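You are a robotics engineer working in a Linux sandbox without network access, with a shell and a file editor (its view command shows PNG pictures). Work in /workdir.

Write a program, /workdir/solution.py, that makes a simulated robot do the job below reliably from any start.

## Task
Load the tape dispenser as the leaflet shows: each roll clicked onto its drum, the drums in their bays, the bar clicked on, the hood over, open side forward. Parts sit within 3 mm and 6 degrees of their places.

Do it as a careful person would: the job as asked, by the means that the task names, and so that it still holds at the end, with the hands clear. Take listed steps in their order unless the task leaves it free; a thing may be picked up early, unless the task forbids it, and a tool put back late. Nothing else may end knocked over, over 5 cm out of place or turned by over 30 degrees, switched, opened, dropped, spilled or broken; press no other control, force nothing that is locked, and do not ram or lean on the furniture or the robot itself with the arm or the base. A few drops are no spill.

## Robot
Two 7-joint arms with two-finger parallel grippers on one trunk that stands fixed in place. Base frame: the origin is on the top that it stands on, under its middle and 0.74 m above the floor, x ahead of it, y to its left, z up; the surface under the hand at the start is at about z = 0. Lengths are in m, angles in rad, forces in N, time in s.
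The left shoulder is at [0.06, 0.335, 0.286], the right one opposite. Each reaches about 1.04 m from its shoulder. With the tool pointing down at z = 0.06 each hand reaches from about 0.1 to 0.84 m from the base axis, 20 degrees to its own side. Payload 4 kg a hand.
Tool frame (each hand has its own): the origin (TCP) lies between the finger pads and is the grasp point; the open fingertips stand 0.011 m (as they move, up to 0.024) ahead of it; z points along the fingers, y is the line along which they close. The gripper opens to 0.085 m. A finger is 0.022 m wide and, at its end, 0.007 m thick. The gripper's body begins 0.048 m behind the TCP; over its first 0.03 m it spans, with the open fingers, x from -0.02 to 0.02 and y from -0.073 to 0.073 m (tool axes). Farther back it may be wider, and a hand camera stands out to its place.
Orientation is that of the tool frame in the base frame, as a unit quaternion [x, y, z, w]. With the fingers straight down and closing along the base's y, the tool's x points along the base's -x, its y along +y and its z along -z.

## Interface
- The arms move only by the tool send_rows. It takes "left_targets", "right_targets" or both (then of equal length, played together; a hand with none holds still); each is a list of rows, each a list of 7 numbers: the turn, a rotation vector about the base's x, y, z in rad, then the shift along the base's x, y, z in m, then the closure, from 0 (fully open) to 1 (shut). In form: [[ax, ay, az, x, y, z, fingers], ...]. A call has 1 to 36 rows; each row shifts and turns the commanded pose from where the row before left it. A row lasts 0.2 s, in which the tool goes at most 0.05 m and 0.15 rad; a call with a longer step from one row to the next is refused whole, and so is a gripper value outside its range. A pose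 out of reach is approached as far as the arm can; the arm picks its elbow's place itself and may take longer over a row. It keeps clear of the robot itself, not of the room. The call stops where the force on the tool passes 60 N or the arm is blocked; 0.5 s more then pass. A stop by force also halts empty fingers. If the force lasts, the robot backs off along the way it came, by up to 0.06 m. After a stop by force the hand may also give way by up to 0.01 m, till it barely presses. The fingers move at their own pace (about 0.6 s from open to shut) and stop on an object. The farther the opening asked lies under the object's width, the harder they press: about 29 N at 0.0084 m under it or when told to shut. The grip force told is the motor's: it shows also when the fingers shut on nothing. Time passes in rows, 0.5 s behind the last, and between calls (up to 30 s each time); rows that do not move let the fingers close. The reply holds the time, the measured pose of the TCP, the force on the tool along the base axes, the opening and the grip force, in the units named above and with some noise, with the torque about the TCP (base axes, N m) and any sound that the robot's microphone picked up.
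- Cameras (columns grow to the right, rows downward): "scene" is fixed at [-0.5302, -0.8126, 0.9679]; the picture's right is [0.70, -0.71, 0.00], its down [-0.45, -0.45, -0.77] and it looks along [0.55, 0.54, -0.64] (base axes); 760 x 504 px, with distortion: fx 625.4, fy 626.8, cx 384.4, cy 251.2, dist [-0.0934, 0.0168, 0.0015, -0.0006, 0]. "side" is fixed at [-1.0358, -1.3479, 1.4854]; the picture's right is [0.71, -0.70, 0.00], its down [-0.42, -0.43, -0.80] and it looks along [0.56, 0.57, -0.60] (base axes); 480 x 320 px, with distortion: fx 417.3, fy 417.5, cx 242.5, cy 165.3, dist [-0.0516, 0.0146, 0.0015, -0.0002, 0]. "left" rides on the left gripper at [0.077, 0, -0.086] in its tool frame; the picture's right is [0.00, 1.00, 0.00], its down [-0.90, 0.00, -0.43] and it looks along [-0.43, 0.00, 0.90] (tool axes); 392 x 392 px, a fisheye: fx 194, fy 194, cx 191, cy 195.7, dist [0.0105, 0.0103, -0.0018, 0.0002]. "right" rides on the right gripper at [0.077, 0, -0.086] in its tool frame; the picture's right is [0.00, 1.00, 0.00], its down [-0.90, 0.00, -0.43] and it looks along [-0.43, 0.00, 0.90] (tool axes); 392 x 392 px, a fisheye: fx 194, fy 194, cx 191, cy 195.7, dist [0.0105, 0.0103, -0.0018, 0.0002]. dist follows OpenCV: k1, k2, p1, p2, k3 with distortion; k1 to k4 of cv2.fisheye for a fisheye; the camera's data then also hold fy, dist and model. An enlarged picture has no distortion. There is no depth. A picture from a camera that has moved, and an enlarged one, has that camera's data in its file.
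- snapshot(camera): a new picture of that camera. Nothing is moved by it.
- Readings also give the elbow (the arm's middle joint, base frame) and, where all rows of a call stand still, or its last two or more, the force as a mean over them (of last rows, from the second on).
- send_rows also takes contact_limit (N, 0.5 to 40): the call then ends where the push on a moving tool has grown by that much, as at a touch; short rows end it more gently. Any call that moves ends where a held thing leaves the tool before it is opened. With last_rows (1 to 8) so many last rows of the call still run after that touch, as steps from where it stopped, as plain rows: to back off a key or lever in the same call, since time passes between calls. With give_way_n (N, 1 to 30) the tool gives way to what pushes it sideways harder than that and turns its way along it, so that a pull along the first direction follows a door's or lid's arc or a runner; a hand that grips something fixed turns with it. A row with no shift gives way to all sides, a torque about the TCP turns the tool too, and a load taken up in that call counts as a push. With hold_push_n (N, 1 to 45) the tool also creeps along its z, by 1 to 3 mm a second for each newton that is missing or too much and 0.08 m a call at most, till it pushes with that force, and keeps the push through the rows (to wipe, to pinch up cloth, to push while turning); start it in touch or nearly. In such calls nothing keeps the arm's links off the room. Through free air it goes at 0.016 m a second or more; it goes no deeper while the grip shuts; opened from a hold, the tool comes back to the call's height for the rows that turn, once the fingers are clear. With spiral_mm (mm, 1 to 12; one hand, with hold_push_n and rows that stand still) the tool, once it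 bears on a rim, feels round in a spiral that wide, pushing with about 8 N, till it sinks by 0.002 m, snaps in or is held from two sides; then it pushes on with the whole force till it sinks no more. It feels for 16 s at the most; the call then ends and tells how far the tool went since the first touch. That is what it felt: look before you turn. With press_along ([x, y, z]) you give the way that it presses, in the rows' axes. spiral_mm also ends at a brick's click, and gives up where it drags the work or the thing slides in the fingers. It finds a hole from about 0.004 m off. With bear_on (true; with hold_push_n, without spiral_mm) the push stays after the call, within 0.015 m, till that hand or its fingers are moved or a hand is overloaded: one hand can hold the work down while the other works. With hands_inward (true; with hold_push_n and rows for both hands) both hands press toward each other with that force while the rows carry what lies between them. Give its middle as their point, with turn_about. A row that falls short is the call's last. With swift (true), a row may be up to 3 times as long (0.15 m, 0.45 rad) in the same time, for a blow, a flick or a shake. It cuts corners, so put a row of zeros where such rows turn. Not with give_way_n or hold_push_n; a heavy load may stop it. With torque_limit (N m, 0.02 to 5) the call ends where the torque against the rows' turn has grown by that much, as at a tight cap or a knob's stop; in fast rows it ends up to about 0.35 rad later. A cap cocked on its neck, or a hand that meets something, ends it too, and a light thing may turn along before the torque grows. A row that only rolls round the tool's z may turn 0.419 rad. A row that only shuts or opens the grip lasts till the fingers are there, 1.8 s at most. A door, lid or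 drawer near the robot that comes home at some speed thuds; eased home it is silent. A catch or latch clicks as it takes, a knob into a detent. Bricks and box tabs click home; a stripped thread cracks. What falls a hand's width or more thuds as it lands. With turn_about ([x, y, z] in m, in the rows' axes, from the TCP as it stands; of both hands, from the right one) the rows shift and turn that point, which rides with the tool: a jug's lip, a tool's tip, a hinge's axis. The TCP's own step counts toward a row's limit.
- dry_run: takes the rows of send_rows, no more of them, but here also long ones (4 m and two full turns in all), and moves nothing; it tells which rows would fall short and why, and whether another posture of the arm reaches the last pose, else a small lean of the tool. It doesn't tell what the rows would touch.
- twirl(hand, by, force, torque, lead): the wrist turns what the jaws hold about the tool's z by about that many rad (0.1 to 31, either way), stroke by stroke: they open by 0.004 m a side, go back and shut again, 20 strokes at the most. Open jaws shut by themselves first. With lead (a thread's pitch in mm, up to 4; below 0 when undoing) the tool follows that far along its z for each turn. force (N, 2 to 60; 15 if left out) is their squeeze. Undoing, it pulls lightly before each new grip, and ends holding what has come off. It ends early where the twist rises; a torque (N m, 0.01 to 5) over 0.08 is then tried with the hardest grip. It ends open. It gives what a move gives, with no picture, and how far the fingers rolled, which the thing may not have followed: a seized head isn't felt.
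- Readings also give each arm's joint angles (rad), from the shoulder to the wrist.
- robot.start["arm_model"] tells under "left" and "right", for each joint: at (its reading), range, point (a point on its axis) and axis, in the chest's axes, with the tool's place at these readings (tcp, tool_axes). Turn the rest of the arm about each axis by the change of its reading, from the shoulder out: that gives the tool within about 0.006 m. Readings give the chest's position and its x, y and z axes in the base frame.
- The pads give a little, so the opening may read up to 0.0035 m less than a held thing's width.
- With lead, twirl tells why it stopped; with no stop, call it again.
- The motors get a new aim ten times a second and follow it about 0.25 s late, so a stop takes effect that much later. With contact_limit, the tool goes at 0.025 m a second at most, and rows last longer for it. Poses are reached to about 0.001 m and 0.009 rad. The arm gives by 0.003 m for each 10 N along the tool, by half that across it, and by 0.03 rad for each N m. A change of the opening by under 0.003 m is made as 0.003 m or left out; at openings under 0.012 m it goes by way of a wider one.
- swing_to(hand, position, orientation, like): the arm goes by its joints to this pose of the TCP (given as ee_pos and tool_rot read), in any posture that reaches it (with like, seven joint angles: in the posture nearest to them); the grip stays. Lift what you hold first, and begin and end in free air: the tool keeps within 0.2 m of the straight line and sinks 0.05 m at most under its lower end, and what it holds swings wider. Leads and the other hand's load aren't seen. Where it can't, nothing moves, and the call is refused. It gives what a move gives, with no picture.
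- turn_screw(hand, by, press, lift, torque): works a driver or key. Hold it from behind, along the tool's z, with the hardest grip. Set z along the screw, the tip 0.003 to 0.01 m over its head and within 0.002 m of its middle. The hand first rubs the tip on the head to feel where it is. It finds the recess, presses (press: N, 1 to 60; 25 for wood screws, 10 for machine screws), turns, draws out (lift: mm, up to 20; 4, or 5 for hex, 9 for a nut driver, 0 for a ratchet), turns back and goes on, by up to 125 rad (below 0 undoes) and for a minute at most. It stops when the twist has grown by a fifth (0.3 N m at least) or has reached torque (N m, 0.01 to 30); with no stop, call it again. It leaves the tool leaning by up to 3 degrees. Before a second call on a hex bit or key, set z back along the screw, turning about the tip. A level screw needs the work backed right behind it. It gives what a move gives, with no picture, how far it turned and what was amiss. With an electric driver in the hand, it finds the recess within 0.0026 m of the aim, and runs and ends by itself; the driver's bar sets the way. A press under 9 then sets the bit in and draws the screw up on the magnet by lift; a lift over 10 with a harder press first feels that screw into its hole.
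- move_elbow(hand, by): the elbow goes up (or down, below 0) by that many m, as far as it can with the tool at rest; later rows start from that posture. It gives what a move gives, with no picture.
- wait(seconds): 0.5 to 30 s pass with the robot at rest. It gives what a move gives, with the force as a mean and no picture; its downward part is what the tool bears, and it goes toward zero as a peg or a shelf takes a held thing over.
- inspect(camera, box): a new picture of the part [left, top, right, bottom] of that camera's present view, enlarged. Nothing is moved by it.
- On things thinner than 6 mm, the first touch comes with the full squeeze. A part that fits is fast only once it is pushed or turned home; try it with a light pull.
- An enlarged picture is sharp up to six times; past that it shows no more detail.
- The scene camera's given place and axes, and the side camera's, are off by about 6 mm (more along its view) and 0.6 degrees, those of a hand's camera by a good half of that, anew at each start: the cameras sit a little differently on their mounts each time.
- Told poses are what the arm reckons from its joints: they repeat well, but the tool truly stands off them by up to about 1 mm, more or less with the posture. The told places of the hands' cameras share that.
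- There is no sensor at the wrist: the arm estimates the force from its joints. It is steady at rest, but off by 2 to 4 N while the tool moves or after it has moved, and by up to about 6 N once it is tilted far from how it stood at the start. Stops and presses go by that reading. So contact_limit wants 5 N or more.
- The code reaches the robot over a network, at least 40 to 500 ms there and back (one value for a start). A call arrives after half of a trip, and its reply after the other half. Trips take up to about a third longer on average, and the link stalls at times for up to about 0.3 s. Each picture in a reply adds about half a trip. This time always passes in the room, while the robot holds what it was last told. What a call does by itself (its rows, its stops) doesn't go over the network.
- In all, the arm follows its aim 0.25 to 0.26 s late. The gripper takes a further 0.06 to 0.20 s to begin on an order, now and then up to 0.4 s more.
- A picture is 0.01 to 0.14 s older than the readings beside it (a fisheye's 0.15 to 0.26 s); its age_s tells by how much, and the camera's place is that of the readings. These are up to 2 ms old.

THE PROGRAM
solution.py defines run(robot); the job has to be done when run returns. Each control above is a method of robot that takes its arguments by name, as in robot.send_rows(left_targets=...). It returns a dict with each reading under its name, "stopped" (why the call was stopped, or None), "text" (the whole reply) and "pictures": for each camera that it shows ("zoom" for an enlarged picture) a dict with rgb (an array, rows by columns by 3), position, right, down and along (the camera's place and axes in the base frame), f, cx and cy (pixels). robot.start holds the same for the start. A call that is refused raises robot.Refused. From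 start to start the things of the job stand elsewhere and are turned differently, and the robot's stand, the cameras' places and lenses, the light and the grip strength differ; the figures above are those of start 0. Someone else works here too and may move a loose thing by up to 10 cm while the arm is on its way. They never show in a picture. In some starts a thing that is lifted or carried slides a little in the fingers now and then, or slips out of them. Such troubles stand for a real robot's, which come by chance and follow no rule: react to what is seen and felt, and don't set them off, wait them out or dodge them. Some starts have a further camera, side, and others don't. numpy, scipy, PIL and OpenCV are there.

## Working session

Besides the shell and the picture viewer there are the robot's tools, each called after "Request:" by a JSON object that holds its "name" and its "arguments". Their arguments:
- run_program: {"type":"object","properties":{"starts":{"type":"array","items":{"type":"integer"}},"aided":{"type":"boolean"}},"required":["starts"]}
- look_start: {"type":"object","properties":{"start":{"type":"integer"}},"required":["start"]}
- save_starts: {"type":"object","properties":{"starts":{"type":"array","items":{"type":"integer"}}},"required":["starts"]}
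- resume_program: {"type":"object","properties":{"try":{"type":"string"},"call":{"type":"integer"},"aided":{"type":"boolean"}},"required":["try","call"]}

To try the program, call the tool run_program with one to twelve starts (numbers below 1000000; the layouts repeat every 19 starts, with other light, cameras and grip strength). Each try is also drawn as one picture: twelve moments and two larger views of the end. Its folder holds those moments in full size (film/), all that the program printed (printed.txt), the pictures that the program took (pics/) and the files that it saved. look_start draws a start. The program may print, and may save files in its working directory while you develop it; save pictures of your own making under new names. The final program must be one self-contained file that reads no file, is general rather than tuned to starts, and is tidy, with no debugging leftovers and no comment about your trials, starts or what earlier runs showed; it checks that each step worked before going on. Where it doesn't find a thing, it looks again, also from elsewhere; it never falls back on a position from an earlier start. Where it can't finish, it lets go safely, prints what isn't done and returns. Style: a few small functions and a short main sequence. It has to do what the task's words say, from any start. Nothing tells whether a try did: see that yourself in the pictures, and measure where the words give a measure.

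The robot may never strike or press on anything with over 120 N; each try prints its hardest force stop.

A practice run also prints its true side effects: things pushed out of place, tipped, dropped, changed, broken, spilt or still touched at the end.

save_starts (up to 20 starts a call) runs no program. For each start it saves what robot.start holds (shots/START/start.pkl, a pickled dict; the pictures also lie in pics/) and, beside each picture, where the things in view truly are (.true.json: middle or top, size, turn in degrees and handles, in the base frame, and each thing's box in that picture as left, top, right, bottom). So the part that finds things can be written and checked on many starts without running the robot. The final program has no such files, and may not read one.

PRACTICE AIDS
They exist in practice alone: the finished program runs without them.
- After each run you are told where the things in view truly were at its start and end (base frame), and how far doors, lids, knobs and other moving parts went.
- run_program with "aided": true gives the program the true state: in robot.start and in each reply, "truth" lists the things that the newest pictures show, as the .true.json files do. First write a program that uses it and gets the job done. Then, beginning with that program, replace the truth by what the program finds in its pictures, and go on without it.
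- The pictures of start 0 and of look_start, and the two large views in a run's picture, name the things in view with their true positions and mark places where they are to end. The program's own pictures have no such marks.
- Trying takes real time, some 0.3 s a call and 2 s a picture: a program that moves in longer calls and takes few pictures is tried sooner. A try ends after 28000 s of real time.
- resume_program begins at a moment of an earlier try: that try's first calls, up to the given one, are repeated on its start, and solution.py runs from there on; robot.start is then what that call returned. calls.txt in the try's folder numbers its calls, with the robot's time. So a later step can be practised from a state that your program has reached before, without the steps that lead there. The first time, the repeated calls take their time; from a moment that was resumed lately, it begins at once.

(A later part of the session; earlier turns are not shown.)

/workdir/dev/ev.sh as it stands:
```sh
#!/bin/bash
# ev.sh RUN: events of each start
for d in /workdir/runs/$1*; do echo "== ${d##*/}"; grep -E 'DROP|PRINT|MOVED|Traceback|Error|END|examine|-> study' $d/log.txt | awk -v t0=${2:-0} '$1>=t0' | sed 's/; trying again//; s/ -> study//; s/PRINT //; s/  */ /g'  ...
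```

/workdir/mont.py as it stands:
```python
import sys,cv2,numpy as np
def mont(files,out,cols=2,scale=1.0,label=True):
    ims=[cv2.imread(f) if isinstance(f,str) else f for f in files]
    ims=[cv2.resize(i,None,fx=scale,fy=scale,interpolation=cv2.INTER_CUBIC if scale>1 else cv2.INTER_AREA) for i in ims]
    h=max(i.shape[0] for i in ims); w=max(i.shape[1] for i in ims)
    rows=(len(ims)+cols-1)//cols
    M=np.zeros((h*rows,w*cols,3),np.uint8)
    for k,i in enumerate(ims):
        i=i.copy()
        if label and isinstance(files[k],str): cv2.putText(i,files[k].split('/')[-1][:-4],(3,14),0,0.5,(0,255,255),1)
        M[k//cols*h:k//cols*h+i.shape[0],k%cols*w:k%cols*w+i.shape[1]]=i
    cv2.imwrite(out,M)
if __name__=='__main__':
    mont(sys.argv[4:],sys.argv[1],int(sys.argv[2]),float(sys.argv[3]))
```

Request:
{"name": "run_program", "arguments": {"starts": [54,58,56,61,62,63,64,65], "aided": true}}

```text
start 54: the program ran to its end; ended at 855 s after 472 calls; force stops 0; side effects: none; picture: runs/045_start54/film.png
truly, at the start (base frame, m): bench tape dispenser middle [0.298, -0.282, 0.042], turned 28.0 degrees; yellow drum middle [0.35, 0.166, 0.023], turned -89.0 degrees; red drum middle [0.351, 0.064, 0.029], turned -89.0 degrees; blue drum middle [0.478, 0.052, 0.031], turned -55.0 degrees; clear dust hood middle [0.351, -0.492, 0.068], turned -8.0 degrees; narrow tape roll middle [0.187, 0.093, 0.006], turned -23.0 degrees; medium tape roll middle [0.181, -0.042, 0.012], turned -176.0 degrees; wide tape roll middle [0.155, -0.556, 0.018], turned 163.0 degrees; tape rest bar middle [0.32, -0.741, 0.006], turned -112.0 degrees; leaflet middle [0.594, -0.228, 0.133], turned -86.0 degrees; loading board middle [0.351, 0.064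, 0.007], turned -89.0 degrees
truly, at the end (base frame, m): bench tape dispenser middle [0.298, -0.282, 0.042], turned 28.0 degrees; yellow drum middle [0.238, -0.295, 0.07], turned -62.0 degrees; red drum middle [0.28, -0.274, 0.07], turned 118.0 degrees; blue drum middle [0.333, -0.245, 0.07], turned -62.0 degrees; clear dust hood middle [0.291, -0.268, 0.082], turned 28.0 degrees; narrow tape roll middle [0.238, -0.295, 0.07], turned 118.0 degrees; medium tape roll middle [0.28, -0.274, 0.07], turned -62.0 degrees; wide tape roll middle [0.333, -0.245, 0.07], turned -62.0 degrees; tape rest bar middle [0.331, -0.344, 0.058], turned 28.0 degrees; leaflet middle [0.594, -0.228, 0.133], turned -86.0 degrees; loading board middle [0.352, 0.064, 0.007], turned -89.0 degrees; sealed tape carton middle [0.61, 0.28, 0.055], turned -84.0 degrees
625 the loaded blue drum slipped out; trying again
troubles 1

start 58: the program ran to its end; ended at 888 s after 504 calls; force stops 0; side effects: none; picture: runs/045_start58/film.png
truly, at the start (base frame, m): bench tape dispenser middle [0.3, -0.263, 0.042], turned 84.0 degrees; yellow drum middle [0.362, 0.307, 0.023], turned -91.0 degrees; red drum middle [0.43, -0.048, 0.025], turned 6.0 degrees; blue drum middle [0.326, -0.067, 0.031], turned -104.0 degrees; clear dust hood middle [0.294, -0.617, 0.068], turned 15.0 degrees; narrow tape roll middle [0.19, 0.234, 0.006], turned -79.0 degrees; medium tape roll middle [0.156, 0.079, 0.012], turned 23.0 degrees; wide tape roll middle [0.029, -0.207, 0.018], turned 100.0 degrees; tape rest bar middle [0.204, -0.45, 0.006], turned 36.0 degrees; leaflet middle [0.602, -0.129, 0.133], turned -93.0 degrees; loading board middle [0.36, 0.205, 0.007], turned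 -91.0 degrees
truly, at the end (base frame, m): bench tape dispenser middle [0.3, -0.263, 0.042], turned 84.0 degrees; yellow drum middle [0.278, -0.321, 0.07], turned 174.0 degrees; red drum middle [0.283, -0.273, 0.07], turned -6.0 degrees; blue drum middle [0.289, -0.214, 0.07], turned 174.0 degrees; clear dust hood middle [0.284, -0.26, 0.082], turned 84.0 degrees; narrow tape roll middle [0.278, -0.321, 0.07], turned 174.0 degrees; medium tape roll middle [0.283, -0.273, 0.07], turned 174.0 degrees; wide tape roll middle [0.289, -0.214, 0.07], turned -6.0 degrees; tape rest bar middle [0.369, -0.271, 0.058], turned 84.0 degrees; leaflet middle [0.602, -0.129, 0.133], turned -93.0 degrees; loading board middle [0.361, 0.205, 0.007], turned -91.0 degrees
577 the 36 mm roll slipped out; trying again
troubles 1

start 56: the program ran to its end; ended at 1063 s after 483 calls; force stops 0; side effects: none; picture: runs/045_start56/film.png
truly, at the start (base frame, m): bench tape dispenser middle [0.473, -0.058, 0.042], turned -11.0 degrees; yellow drum middle [0.986, -0.062, 0.019], turned 93.0 degrees; red drum middle [0.779, -0.053, 0.029], turned -176.0 degrees; blue drum middle [0.677, -0.06, 0.035], turned -176.0 degrees; clear dust hood middle [0.217, -0.078, 0.068], turned -101.0 degrees; narrow tape roll middle [0.458, 0.138, 0.006], turned 76.0 degrees; medium tape roll middle [0.734, 0.117, 0.012], turned 17.0 degrees; wide tape roll middle [0.387, 0.27, 0.018], turned -160.0 degrees; tape rest bar middle [0.214, 0.058, 0.006], turned 177.0 degrees; leaflet middle [0.534, -0.301, 0.133], turned -176.0 degrees
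truly, at the end (base frame, m): bench tape dispenser middle [0.473, -0.058, 0.042], turned -11.0 degrees; yellow drum middle [0.417, -0.032, 0.07], turned 79.0 degrees; red drum middle [0.464, -0.04, 0.07], turned 79.0 degrees; blue drum middle [0.523, -0.052, 0.07], turned 80.0 degrees; clear dust hood middle [0.474, -0.046, 0.086], turned -11.0 degrees; narrow tape roll middle [0.417, -0.032, 0.07], turned 79.0 degrees; medium tape roll middle [0.464, -0.04, 0.07], turned -101.0 degrees; wide tape roll middle [0.523, -0.052, 0.07], turned 80.0 degrees; tape rest bar middle [0.46, -0.127, 0.058], turned 169.0 degrees; leaflet middle [0.534, -0.301, 0.133], turned -176.0 degrees; loading board middle [0.783, -0.052, 0.007], turned -176.0 degrees
troubles 0

start 61: the program ran to its end; ended at 948 s after 530 calls; force stops 0; side effects: none; picture: runs/045_start61/film.png
truly, at the start (base frame, m): bench tape dispenser middle [0.218, 0.027, 0.042], turned -173.0 degrees; yellow drum middle [0.417, 0.477, 0.023], turned -103.0 degrees; red drum middle [0.407, 0.097, 0.025], turned 72.0 degrees; blue drum middle [0.372, 0.278, 0.035], turned -103.0 degrees; clear dust hood middle [0.515, -0.193, 0.068], turned -6.0 degrees; narrow tape roll middle [0.21, 0.484, 0.006], turned 10.0 degrees; medium tape roll middle [0.188, 0.287, 0.012], turned -94.0 degrees; wide tape roll middle [0.156, -0.173, 0.018], turned -42.0 degrees; tape rest bar middle [0.297, -0.372, 0.006], turned -142.0 degrees; leaflet middle [0.6, 0.102, 0.133], turned -94.0 degrees; loading board middle [0.394, 0.378, 0.007], turned -103.0 degrees
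truly, at the end (base frame, m): bench tape dispenser middle [0.218, 0.027, 0.042], turned -173.0 degrees; yellow drum middle [0.279, 0.018, 0.07], turned -83.0 degrees; red drum middle [0.232, 0.012, 0.07], turned 97.0 degrees; blue drum middle [0.173, 0.004, 0.07], turned -83.0 degrees; clear dust hood middle [0.22, 0.011, 0.082], turned -173.0 degrees; narrow tape roll middle [0.279, 0.018, 0.07], turned 97.0 degrees; medium tape roll middle [0.232, 0.012, 0.07], turned -83.0 degrees; wide tape roll middle [0.173, 0.004, 0.07], turned -83.0 degrees; tape rest bar middle [0.209, 0.096, 0.058], turned 8.0 degrees; loading board middle [0.394, 0.377, 0.007], turned -103.0 degrees; leaflet middle [0.6, 0.102, 0.133], turned -94.0 degrees
772 the fingers missed the bar; trying again
825 no way to carry the bar to its place; trying again
troubles 2

start 62: the program ran to its end; ended at 828 s after 463 calls; force stops 0; side effects: none; picture: runs/045_start62/film.png
truly, at the start (base frame, m): bench tape dispenser middle [0.261, -0.228, 0.042], turned 11.0 degrees; yellow drum middle [0.409, 0.193, 0.023], turned -100.0 degrees; red drum middle [0.252, 0.114, 0.025], turned -168.0 degrees; blue drum middle [0.374, -0.008, 0.035], turned -100.0 degrees; clear dust hood middle [0.385, -0.472, 0.068], turned -59.0 degrees; narrow tape roll middle [0.128, 0.124, 0.006], turned 105.0 degrees; medium tape roll middle [0.144, -0.009, 0.012], turned -156.0 degrees; wide tape roll middle [0.084, -0.471, 0.018], turned 128.0 degrees; tape rest bar middle [0.219, -0.681, 0.006], turned 127.0 degrees; leaflet middle [0.605, -0.277, 0.133], turned -88.0 degrees; loading board middle [0.391, 0.092, 0.007], turned -100.0 degrees
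truly, at the end (base frame, m): bench tape dispenser middle [0.261, -0.228, 0.042], turned 11.0 degrees; yellow drum middle [0.2, -0.224, 0.07], turned 101.0 degrees; red drum middle [0.246, -0.215, 0.07], turned -79.0 degrees; blue drum middle [0.305, -0.203, 0.07], turned 101.0 degrees; clear dust hood middle [0.259, -0.212, 0.082], turned 11.0 degrees; narrow tape roll middle [0.2, -0.224, 0.07], turned -79.0 degrees; medium tape roll middle [0.246, -0.215, 0.07], turned -79.0 degrees; wide tape roll middle [0.305, -0.203, 0.07], turned 101.0 degrees; tape rest bar middle [0.275, -0.297, 0.058], turned -169.0 degrees; leaflet middle [0.605, -0.277, 0.133], turned -88.0 degrees; loading board middle [0.392, 0.093, 0.007], turned -100.0 degrees
722 the hood isn't where it was; trying again
troubles 1

start 63: the program ran to its end; ended at 931 s after 497 calls; force stops 0; side effects: none; picture: runs/045_start63/film.png
truly, at the start (base frame, m): bench tape dispenser middle [0.268, -0.247, 0.042], turned 3.0 degrees; yellow drum middle [0.305, 0.142, 0.023], turned -90.0 degrees; red drum middle [0.501, 0.05, 0.025], turned 175.0 degrees; blue drum middle [0.305, -0.062, 0.035], turned -90.0 degrees; clear dust hood middle [0.299, -0.52, 0.068], turned -88.0 degrees; narrow tape roll middle [0.071, 0.208, 0.006], turned 2.0 degrees; medium tape roll middle [-0.003, -0.153, 0.012], turned -111.0 degrees; wide tape roll middle [0.105, -0.45, 0.018], turned -68.0 degrees; tape rest bar middle [0.111, -0.627, 0.006], turned -116.0 degrees; leaflet middle [0.528, -0.241, 0.133], turned -85.0 degrees; loading board middle [0.305, 0.04, 0.007], turned -90.0 degrees; sealed tape carton middle [0.56, 0.28, 0.055], turned -84.0 degrees
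truly, at the end (base frame, m): bench tape dispenser middle [0.268, -0.247, 0.042], turned 3.0 degrees; yellow drum middle [0.206, -0.233, 0.07], turned 93.0 degrees; red drum middle [0.255, -0.232, 0.07], turned -87.0 degrees; blue drum middle [0.315, -0.228, 0.07], turned 93.0 degrees; clear dust hood middle [0.267, -0.231, 0.082], turned 3.0 degrees; narrow tape roll middle [0.206, -0.233, 0.07], turned -87.0 degrees; medium tape roll middle [0.255, -0.232, 0.07], turned -87.0 degrees; wide tape roll middle [0.315, -0.228, 0.07], turned -87.0 degrees; tape rest bar middle [0.271, -0.317, 0.058], turned 3.0 degrees; leaflet middle [0.528, -0.241, 0.133], turned -85.0 degrees; loading board middle [0.305, 0.041, 0.007], turned -90.0 degrees; sealed tape carton middle [0.56, 0.28, 0.055], turned -84.0 degrees
253 the 12 mm roll slipped out; trying again
639 the 36 mm roll slipped out; trying again
troubles 2

start 64: the program ran to its end; ended at 789 s after 474 calls; force stops 0; side effects: none; picture: runs/045_start64/film.png
truly, at the start (base frame, m): bench tape dispenser middle [0.503, 0.004, 0.042], turned 176.0 degrees; yellow drum middle [0.895, -0.035, 0.023], turned 172.0 degrees; red drum middle [0.783, -0.283, 0.025], turned -163.0 degrees; blue drum middle [0.612, 0.19, 0.031], turned -158.0 degrees; clear dust hood middle [0.181, 0.148, 0.068], turned 117.0 degrees; narrow tape roll middle [0.924, 0.185, 0.006], turned 50.0 degrees; medium tape roll middle [0.736, 0.251, 0.012], turned 100.0 degrees; wide tape roll middle [0.011, 0.123, 0.018], turned -154.0 degrees; tape rest bar middle [0.319, 0.084, 0.006], turned -104.0 degrees; leaflet middle [0.459, -0.248, 0.133], turned -173.0 degrees
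truly, at the end (base frame, m): bench tape dispenser middle [0.503, 0.004, 0.042], turned 176.0 degrees; yellow drum middle [0.562, -0.016, 0.07], turned -94.0 degrees; red drum middle [0.514, -0.013, 0.07], turned 86.0 degrees; blue drum middle [0.454, -0.008, 0.07], turned -94.0 degrees; clear dust hood middle [0.502, -0.012, 0.082], turned 176.0 degrees; narrow tape roll middle [0.562, -0.016, 0.07], turned 86.0 degrees; medium tape roll middle [0.514, -0.013, 0.07], turned -94.0 degrees; wide tape roll middle [0.454, -0.008, 0.07], turned -94.0 degrees; tape rest bar middle [0.508, 0.074, 0.058], turned 176.0 degrees; leaflet middle [0.459, -0.248, 0.133], turned -173.0 degrees; loading board middle [0.793, -0.023, 0.007], turned 172.0 degrees
troubles 0

start 65: the program ran to its end; ended at 836 s after 469 calls; force stops 0; side effects: none; picture: runs/045_start65/film.png
truly, at the start (base frame, m): bench tape dispenser middle [0.321, -0.28, 0.042], turned 176.0 degrees; yellow drum middle [0.396, 0.127, 0.023], turned -90.0 degrees; red drum middle [0.397, 0.025, 0.029], turned -90.0 degrees; blue drum middle [0.397, -0.077, 0.035], turned -90.0 degrees; clear dust hood middle [0.369, -0.561, 0.068], turned -5.0 degrees; narrow tape roll middle [0.121, 0.1, 0.006], turned -51.0 degrees; medium tape roll middle [0.238, -0.073, 0.012], turned 120.0 degrees; wide tape roll middle [0.157, -0.468, 0.018], turned 29.0 degrees; tape rest bar middle [0.172, -0.734, 0.006], turned -130.0 degrees; leaflet middle [0.599, -0.306, 0.133], turned -89.0 degrees; loading board middle [0.397, 0.025, 0.007], turned -90.0 degrees; sealed tape carton middle [0.61, 0.23, 0.055], turned -84.0 degrees
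truly, at the end (base frame, m): bench tape dispenser middle [0.321, -0.28, 0.042], turned 176.0 degrees; yellow drum middle [0.379, -0.3, 0.07], turned -94.0 degrees; red drum middle [0.331, -0.297, 0.07], turned -94.0 degrees; blue drum middle [0.271, -0.293, 0.07], turned -95.0 degrees; clear dust hood middle [0.319, -0.293, 0.086], turned 177.0 degrees; narrow tape roll middle [0.379, -0.3, 0.07], turned 86.0 degrees; medium tape roll middle [0.331, -0.297, 0.07], turned 86.0 degrees; wide tape roll middle [0.271, -0.293, 0.07], turned 85.0 degrees; tape rest bar middle [0.326, -0.21, 0.058], turned -4.0 degrees; leaflet middle [0.599, -0.306, 0.133], turned -89.0 degrees; loading board middle [0.398, 0.024, 0.007], turned -90.0 degrees
243 the fingers missed the 12 mm roll; trying again
troubles 1
```

```bash
cd /workdir; ls runs/045_start54 | grep -v '^f[0-9]'; dev/ev.sh 045 | cut -c1-110 | grep -v '^$' | grep -v END
```

```text
calls.txt
film
film.png
fits.pkl
log.txt
pics
printed.txt
solution.py
state.pkl
== 045_start54
 625.4 the loaded blue drum slipped out
 645.1 examine loaded blue drum [ 0.35 -0.04 0.03] T
== 045_start56
 464.1 MOVED loading board [3. 1. 0.]
== 045_start58
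 577.4 the 36 mm roll slipped out F
 621.6 examine 36 mm roll [ 0.11 -0.17 0.02] T
== 045_start61
 296.3 examine 24 mm roll [0.19 0.29 0.03] T
 772.0 the fingers missed the bar F
 800.1 examine bar [ 0.37 -0.38 0.01] T
 825.0 no way to carry the bar to its place T
== 045_start62
 721.6 the hood isn't where it was F
 756.8 examine hood [ 0.31 -0.49 0.07] T
== 045_start63
 252.6 the 12 mm roll slipped out T
 638.8 the 36 mm roll slipped out T
== 045_start64
 251.8 MOVED loading board [ 2. -1. 0.]
 417.9 MOVED loading board [ 2. -1. 0.]
 418.9 MOVED loading board [-4. 0. 0.]
== 045_start65
 243.3 the fingers missed the 12 mm roll F
 274.5 examine 12 mm roll [0.06 0.12 0.01] T
```

```bash
cd /workdir; for s in 56 65; do grep -A40 'pick hood' runs/045_start$s/log.txt | cut -c1-150; done; grep -h 'offsets hood [0-9]\.' runs/0[2-4]*/log.txt | awk '{printf "%s/%s/%s ", $4,$5,$6}'
```

```text
  998.2 pick hood
 1001.4 travel left [1.2  0.33 0.   1.57 0.   1.23 0.82] [ 0.22 -0.08  0.27] 1deg
 1008.3   fit#144 hood l1 share 0.91 d [-0.17  0.79 -0.61] 1.2deg err [ 0.84  0.97 -0.56] tilt 0.5/0 yaw -101.0/-101.0 0.1s
 1011.4   fit#145 hood l1 share 0.79 d [-0.32 -0.24  0.27] 0.2deg err [ 0.52  0.73 -0.29] tilt 0.4/0 yaw -101.0/-101.0 0.1s
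 1015.0   hold off [ 0.    0.59 -0.14] [ 1.16  0.49 -0.06  1.79  0.04  0.86  0.79]
 1016.4   width left 36.0/0.1 -> 19.5/31.6
 1020.6 put hood left
 1020.6 travel left [ 0.73  0.62  0.    1.08  0.01  1.43 -0.28] [ 0.48 -0.04  0.28] 1deg
 1030.8 locate_load 19.5 31.7
 1030.8   fit#146 hood l1 share 0.67 d [ 1.12 -0.28  0.46] 1.2deg err [-0.49  0.28  0.16] tilt 1.2/1 yaw -11.1/-11.0 0.1s
 1030.8   fit#147 hood l1 share 0.67 d [ 1.13 -0.29  0.47] 1.2deg err [-0.49  0.26  0.17] tilt 1.2/1 yaw -11.1/-11.0 0.1s
 1030.8   fit#148 dispenser l1 share 0.50 d [-0.21  0.25  1.06] 0.3deg err [-0.4  -0.65  1.  ] tilt 0.3/0 yaw -10.9/-11.0 0.1s
 1030.8   fit#149 dispenser l1 share 0.51 d [-0.2   0.29  1.35] 0.3deg err [-0.39 -0.61  1.29] tilt 0.4/0 yaw -10.9/-11.0 0.1s
 1036.1 sink off [ 0.15  1.23 42.19] [ 0.07 -0.13  0.23]
 1040.6  -> sink True off [ 0.45 -0.77 -1.91] [ 0.1  -0.02  0.23] F [-0.1, 1.7, -0.7]
 1040.6 locate_load 19.5 32.0
 1040.6   fit#150 hood l1 share 0.67 d [ 0.16  1.95 -2.77] 1.7deg err [ 0.05  2.51 -2.22] tilt 1.6/0 yaw -10.4/-11.0 0.1s
 1040.6   fit#151 hood l1 share 0.67 d [ 0.27  2.03 -2.97] 1.8deg err [ 0.15  2.59 -2.42] tilt 1.7/0 yaw -10.4/-11.0 0.1s
 1040.6   fit#152 dispenser l1 share 0.56 d [-0.1   0.28  0.51] 0.2deg err [-0.51 -0.37  1.52] tilt 0.5/0 yaw -10.8/-11.0 0.1s
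 1040.6   fit#153 dispenser l1 share 0.56 d [-0.1   0.29  0.6 ] 0.2deg err [-0.5  -0.35  1.6 ] tilt 0.5/0 yaw -10.8/-11.0 0.1s
 1045.9 sink off [-0.48  0.19 59.51] [-0.05 -0.51  0.08]
 1051.9  -> sink True off [-0.48 -0.11 -1.29] [-0.09  0.33  0.07] F [2.0, 0.6, -1.8]
 1051.9 locate_load 19.5 31.7
 1051.9   fit#154 hood l1 share 0.72 d [ 0.56  1.32 -1.23] 1.2deg err [ 0.88  3.67 -3.59] tilt 0.8/2 yaw -10.8/-11.0 0.1s
 1051.9   fit#155 dispenser l1 share 0.44 d [-0.14  0.15  0.33] 0.1deg err [-0.64 -0.21  1.84] tilt 0.5/0 yaw -10.8/-11.0 0.1s
 1051.9   fit#156 dispenser l1 share 0.44 d [-0.14  0.18  0.4 ] 0.1deg err [-0.65 -0.19  1.91] tilt 0.5/0 yaw -10.8/-11.0 0.1s
 1054.7 sink off [ 0.42 -0.08 11.95] [0.06 0.05 0.04]
 1056.8  -> sink True off [ 0.72 -0.08  0.05] [-0.17  0.1   0.04] F [1.6, 0.3, 2.1]
 1058.6   width left 19.5/31.6 -> 31.7/0.2
 1062.2   fit#157 hood l1 share 0.82 d [-1.1  -2.45  1.46] 1.8deg err [-0.02  1.28 -1.27] tilt 1.9/4 yaw -11.1/-11.0 0.1s
 1062.2   offsets hood 2.7 1.5 1.8
 1062.2 END cpu 116.224757051
  775.5 pick hood
  778.1 travel right [-0.64  0.22  0.    1.71  0.    1.21 -2.32] [ 0.37 -0.56  0.27] 0deg
  785.7   fit#142 hood r1 share 0.83 d [-0.85  0.9  -1.04] 0.2deg err [-0.83  0.37 -0.4 ] tilt 0.2/0 yaw -4.8/-5.0 0.1s
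  787.9   fit#143 hood r1 share 0.79 d [ 0.44  0.08 -0.59] 0.2deg err [-0.39  0.46 -0.99] tilt 0.0/0 yaw -5.0/-5.0 0.1s
  790.3   hold off [-0.03 -0.17 -1.13] [-0.61  0.4   0.04  1.96 -0.02  0.79 -2.31]
  791.4   width right 35.9/0.1 -> 19.5/36.2
  795.0 put hood right
  795.0 travel right [ 0.11 -0.07  0.    2.03 -0.01  1.18  0.07] [ 0.32 -0.3   0.28] 0deg
  811.2 locate_load 19.5 35.2
  811.2   fit#144 hood r1 share 0.86 d [-0.32 -0.2   0.24] 0.4deg err [-0.86 -0.35 -0.24] tilt 0.2/0 yaw 176.3/176.0 0.1s
  811.2   fit#145 dispenser r1 share 0.59 d [-1.31  0.36  0.33] 0.1deg err [-1.43 -0.44  0.42] tilt 0.1/0 yaw 176.0/176.0 0.1s
  811.2   fit#146 dispenser r1 share 0.60 d [-1.33  0.36  0.38] 0.1deg err [-1.44 -0.45  0.47] tilt 0.1/0 yaw 176.0/176.0 0.1s
  814.2 sink off [ 0.03  0.11 42.57] [-0.48 -0.11 -0.02]
  818.4  -> sink True off [ 0.33 -0.09 -0.73] [ 0.21 -0.05 -0.02] F [-0.3, -3.3, -1.1]
  818.4 locate_load 19.5 36.0
  818.4   fit#147 hood r1 share 0.64 d [-0.09 -2.02 -2.91] 2.1deg err [-0.27 -2.32 -2.76] tilt 1.7/0 yaw 175.6/176.0 0.1s
  818.4   fit#148 hood r1 share 0.66 d [ 0.21 -2.16 -3.43] 2.1deg err [ 0.04 -2.46 -3.27] tilt 1.8/0 yaw 175.7/176.0 0.1s
  818.4   fit#149 dispenser r1 share 0.61 d [0.27 0.21 0.29] 0.1deg err [-1.17 -0.23  0.71] tilt 0.2/0 yaw 175.9/176.0 0.1s
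  818.4   fit#150 dispenser r1 share 0.61 d [0.27 0.21 0.33] 0.1deg err [-1.16 -0.24  0.75] tilt 0.2/0 yaw 175.9/176.0 0.1s
  821.4 sink off [-0.77 -0.66 59.76] [0.04 0.22 0.03]
  827.0  -> sink True off [-0.87  0.04 -0.34] [ 0.07 -0.12  0.02] F [-0.6, -1.6, -0.5]
  827.0 locate_load 19.5 35.8
  827.0   fit#151 hood r1 share 0.71 d [ 0.5  -0.89 -1.29] 0.9deg err [-0.56 -3.03 -4.46] tilt 0.7/3 yaw 175.9/176.0 0.1s
  827.0   fit#152 hood r1 share 0.71 d [ 0.57 -0.91 -1.39] 0.9deg err [-0.5  -3.05 -4.56] tilt 0.7/3 yaw 175.9/176.0 0.1s
  827.0   fit#153 dispenser r1 share 0.49 d [0.19 0.09 0.35] 0.2deg err [-0.98 -0.14  1.06] tilt 0.1/0 yaw 175.9/176.0 0.1s
  827.0   fit#154 dispenser r1 share 0.49 d [0.2  0.07 0.43] 0.2deg err [-0.96 -0.16  1.13] tilt 0.1/0 yaw 175.9/176.0 0.1s
  830.1 sink off [-0.31  0.31 11.99] [-0.08 -0.11 -0.04]
  831.8  -> sink True off [ 0.69 -0.59 -0.61] [0.02 0.02 0.08] F [-0.5, -1.5, 0.1]
  832.8   width right 19.5/35.4 -> 31.6/0.0
  835.7   fit#155 hood r1 share 0.87 d [-0.9   1.45  2.22] 2.2deg err [-0.96 -1.66 -1.23] tilt 2.1/4 yaw 176.6/177.0 0.1s
  835.7   offsets hood 1.7 2.2 2.2
  835.7 END cpu 135.680925017
2.1/0.7/3.8 1.7/-2.1/0.5 0.1/-1.8/0.4 1.1/-0.4/0.3 2.9/0.4/3.4 2.0/-0.3/0.5 6.4/3.9/5.8 0.4/-3.4/0.7 4.3/2.8/5.2 1.1/-1.5/0.7 0.9/-0.3/0.2 0.9/1.1/0.9 0.6/-2.1/1.1 0.8/-1.6/0.4 0.7/-1.5/0.7 1.8/-4.3/2.7 0.3/-3.8/1.4 0.6/-2.6/0.6 1.4/-2.1/1.1 0.9/-2.8/1.2 0.9/-4.4/0.9 1.6/-2.8/0.9 1.3/-3.5/0.7 1.4/-4.0/0.8 1.2/-3.7/0.6 1.1/-2.9/0.7 0.6/-2.7/0.7 0.1/-1.2/0.5 1.6/-2.7/0.2 0.4/-1.3/0.6 2.0/1.3/0.2 0.9/-2.1/0.5 0.8/-1.8/0.8 1.0/-2.2/0.8 1.0/-0.8/0.6 0.6/-0.7/0.6 1.2/-0.7/0.3 0.8/-1.6/0.7 0.8/-0.6/0.4 1.0/-1.6/0.6 1.2/-1.0/0.2 1.0/-3.4/1.0 1.3/-2.8/0.6 0.7/-2.5/0.6 0.7/-0.7/0.7 0.4/-2.7/0.4 0.7/-1.5/0.7 3.8/1.1/0.3 0.1/-3.2/0.4 6.9/1.1/3.7 6.8/6.0/4.3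 1.4/-1.0/0.7 0.9/1.5/1.3 1.4/-0.8/2.2 1.1/-2.2/0.8 0.7/-1.2/0.3 0.8/-0.9/0.3 0.2/-1.5/0.5 0.5/-1.7/0.4 2.7/1.5/1.8 1.6/-0.0/2.0 1.4/-2.1/0.5 0.2/-1.0/0.6 1.2/0.9/1.1 0.4/-2.2/0.9 1.7/2.2/2.2 
```

```bash
cd /workdir/runs; python3 ../mont.py /tmp/m.png 3 0.72 045_start65/f144.jpg 045_start65/f148.jpg 045_start65/f155.jpg 045_start56/f146.jpg 045_start56/f151.jpg 045_start56/f157.jpg
```

```text
(no output)
```

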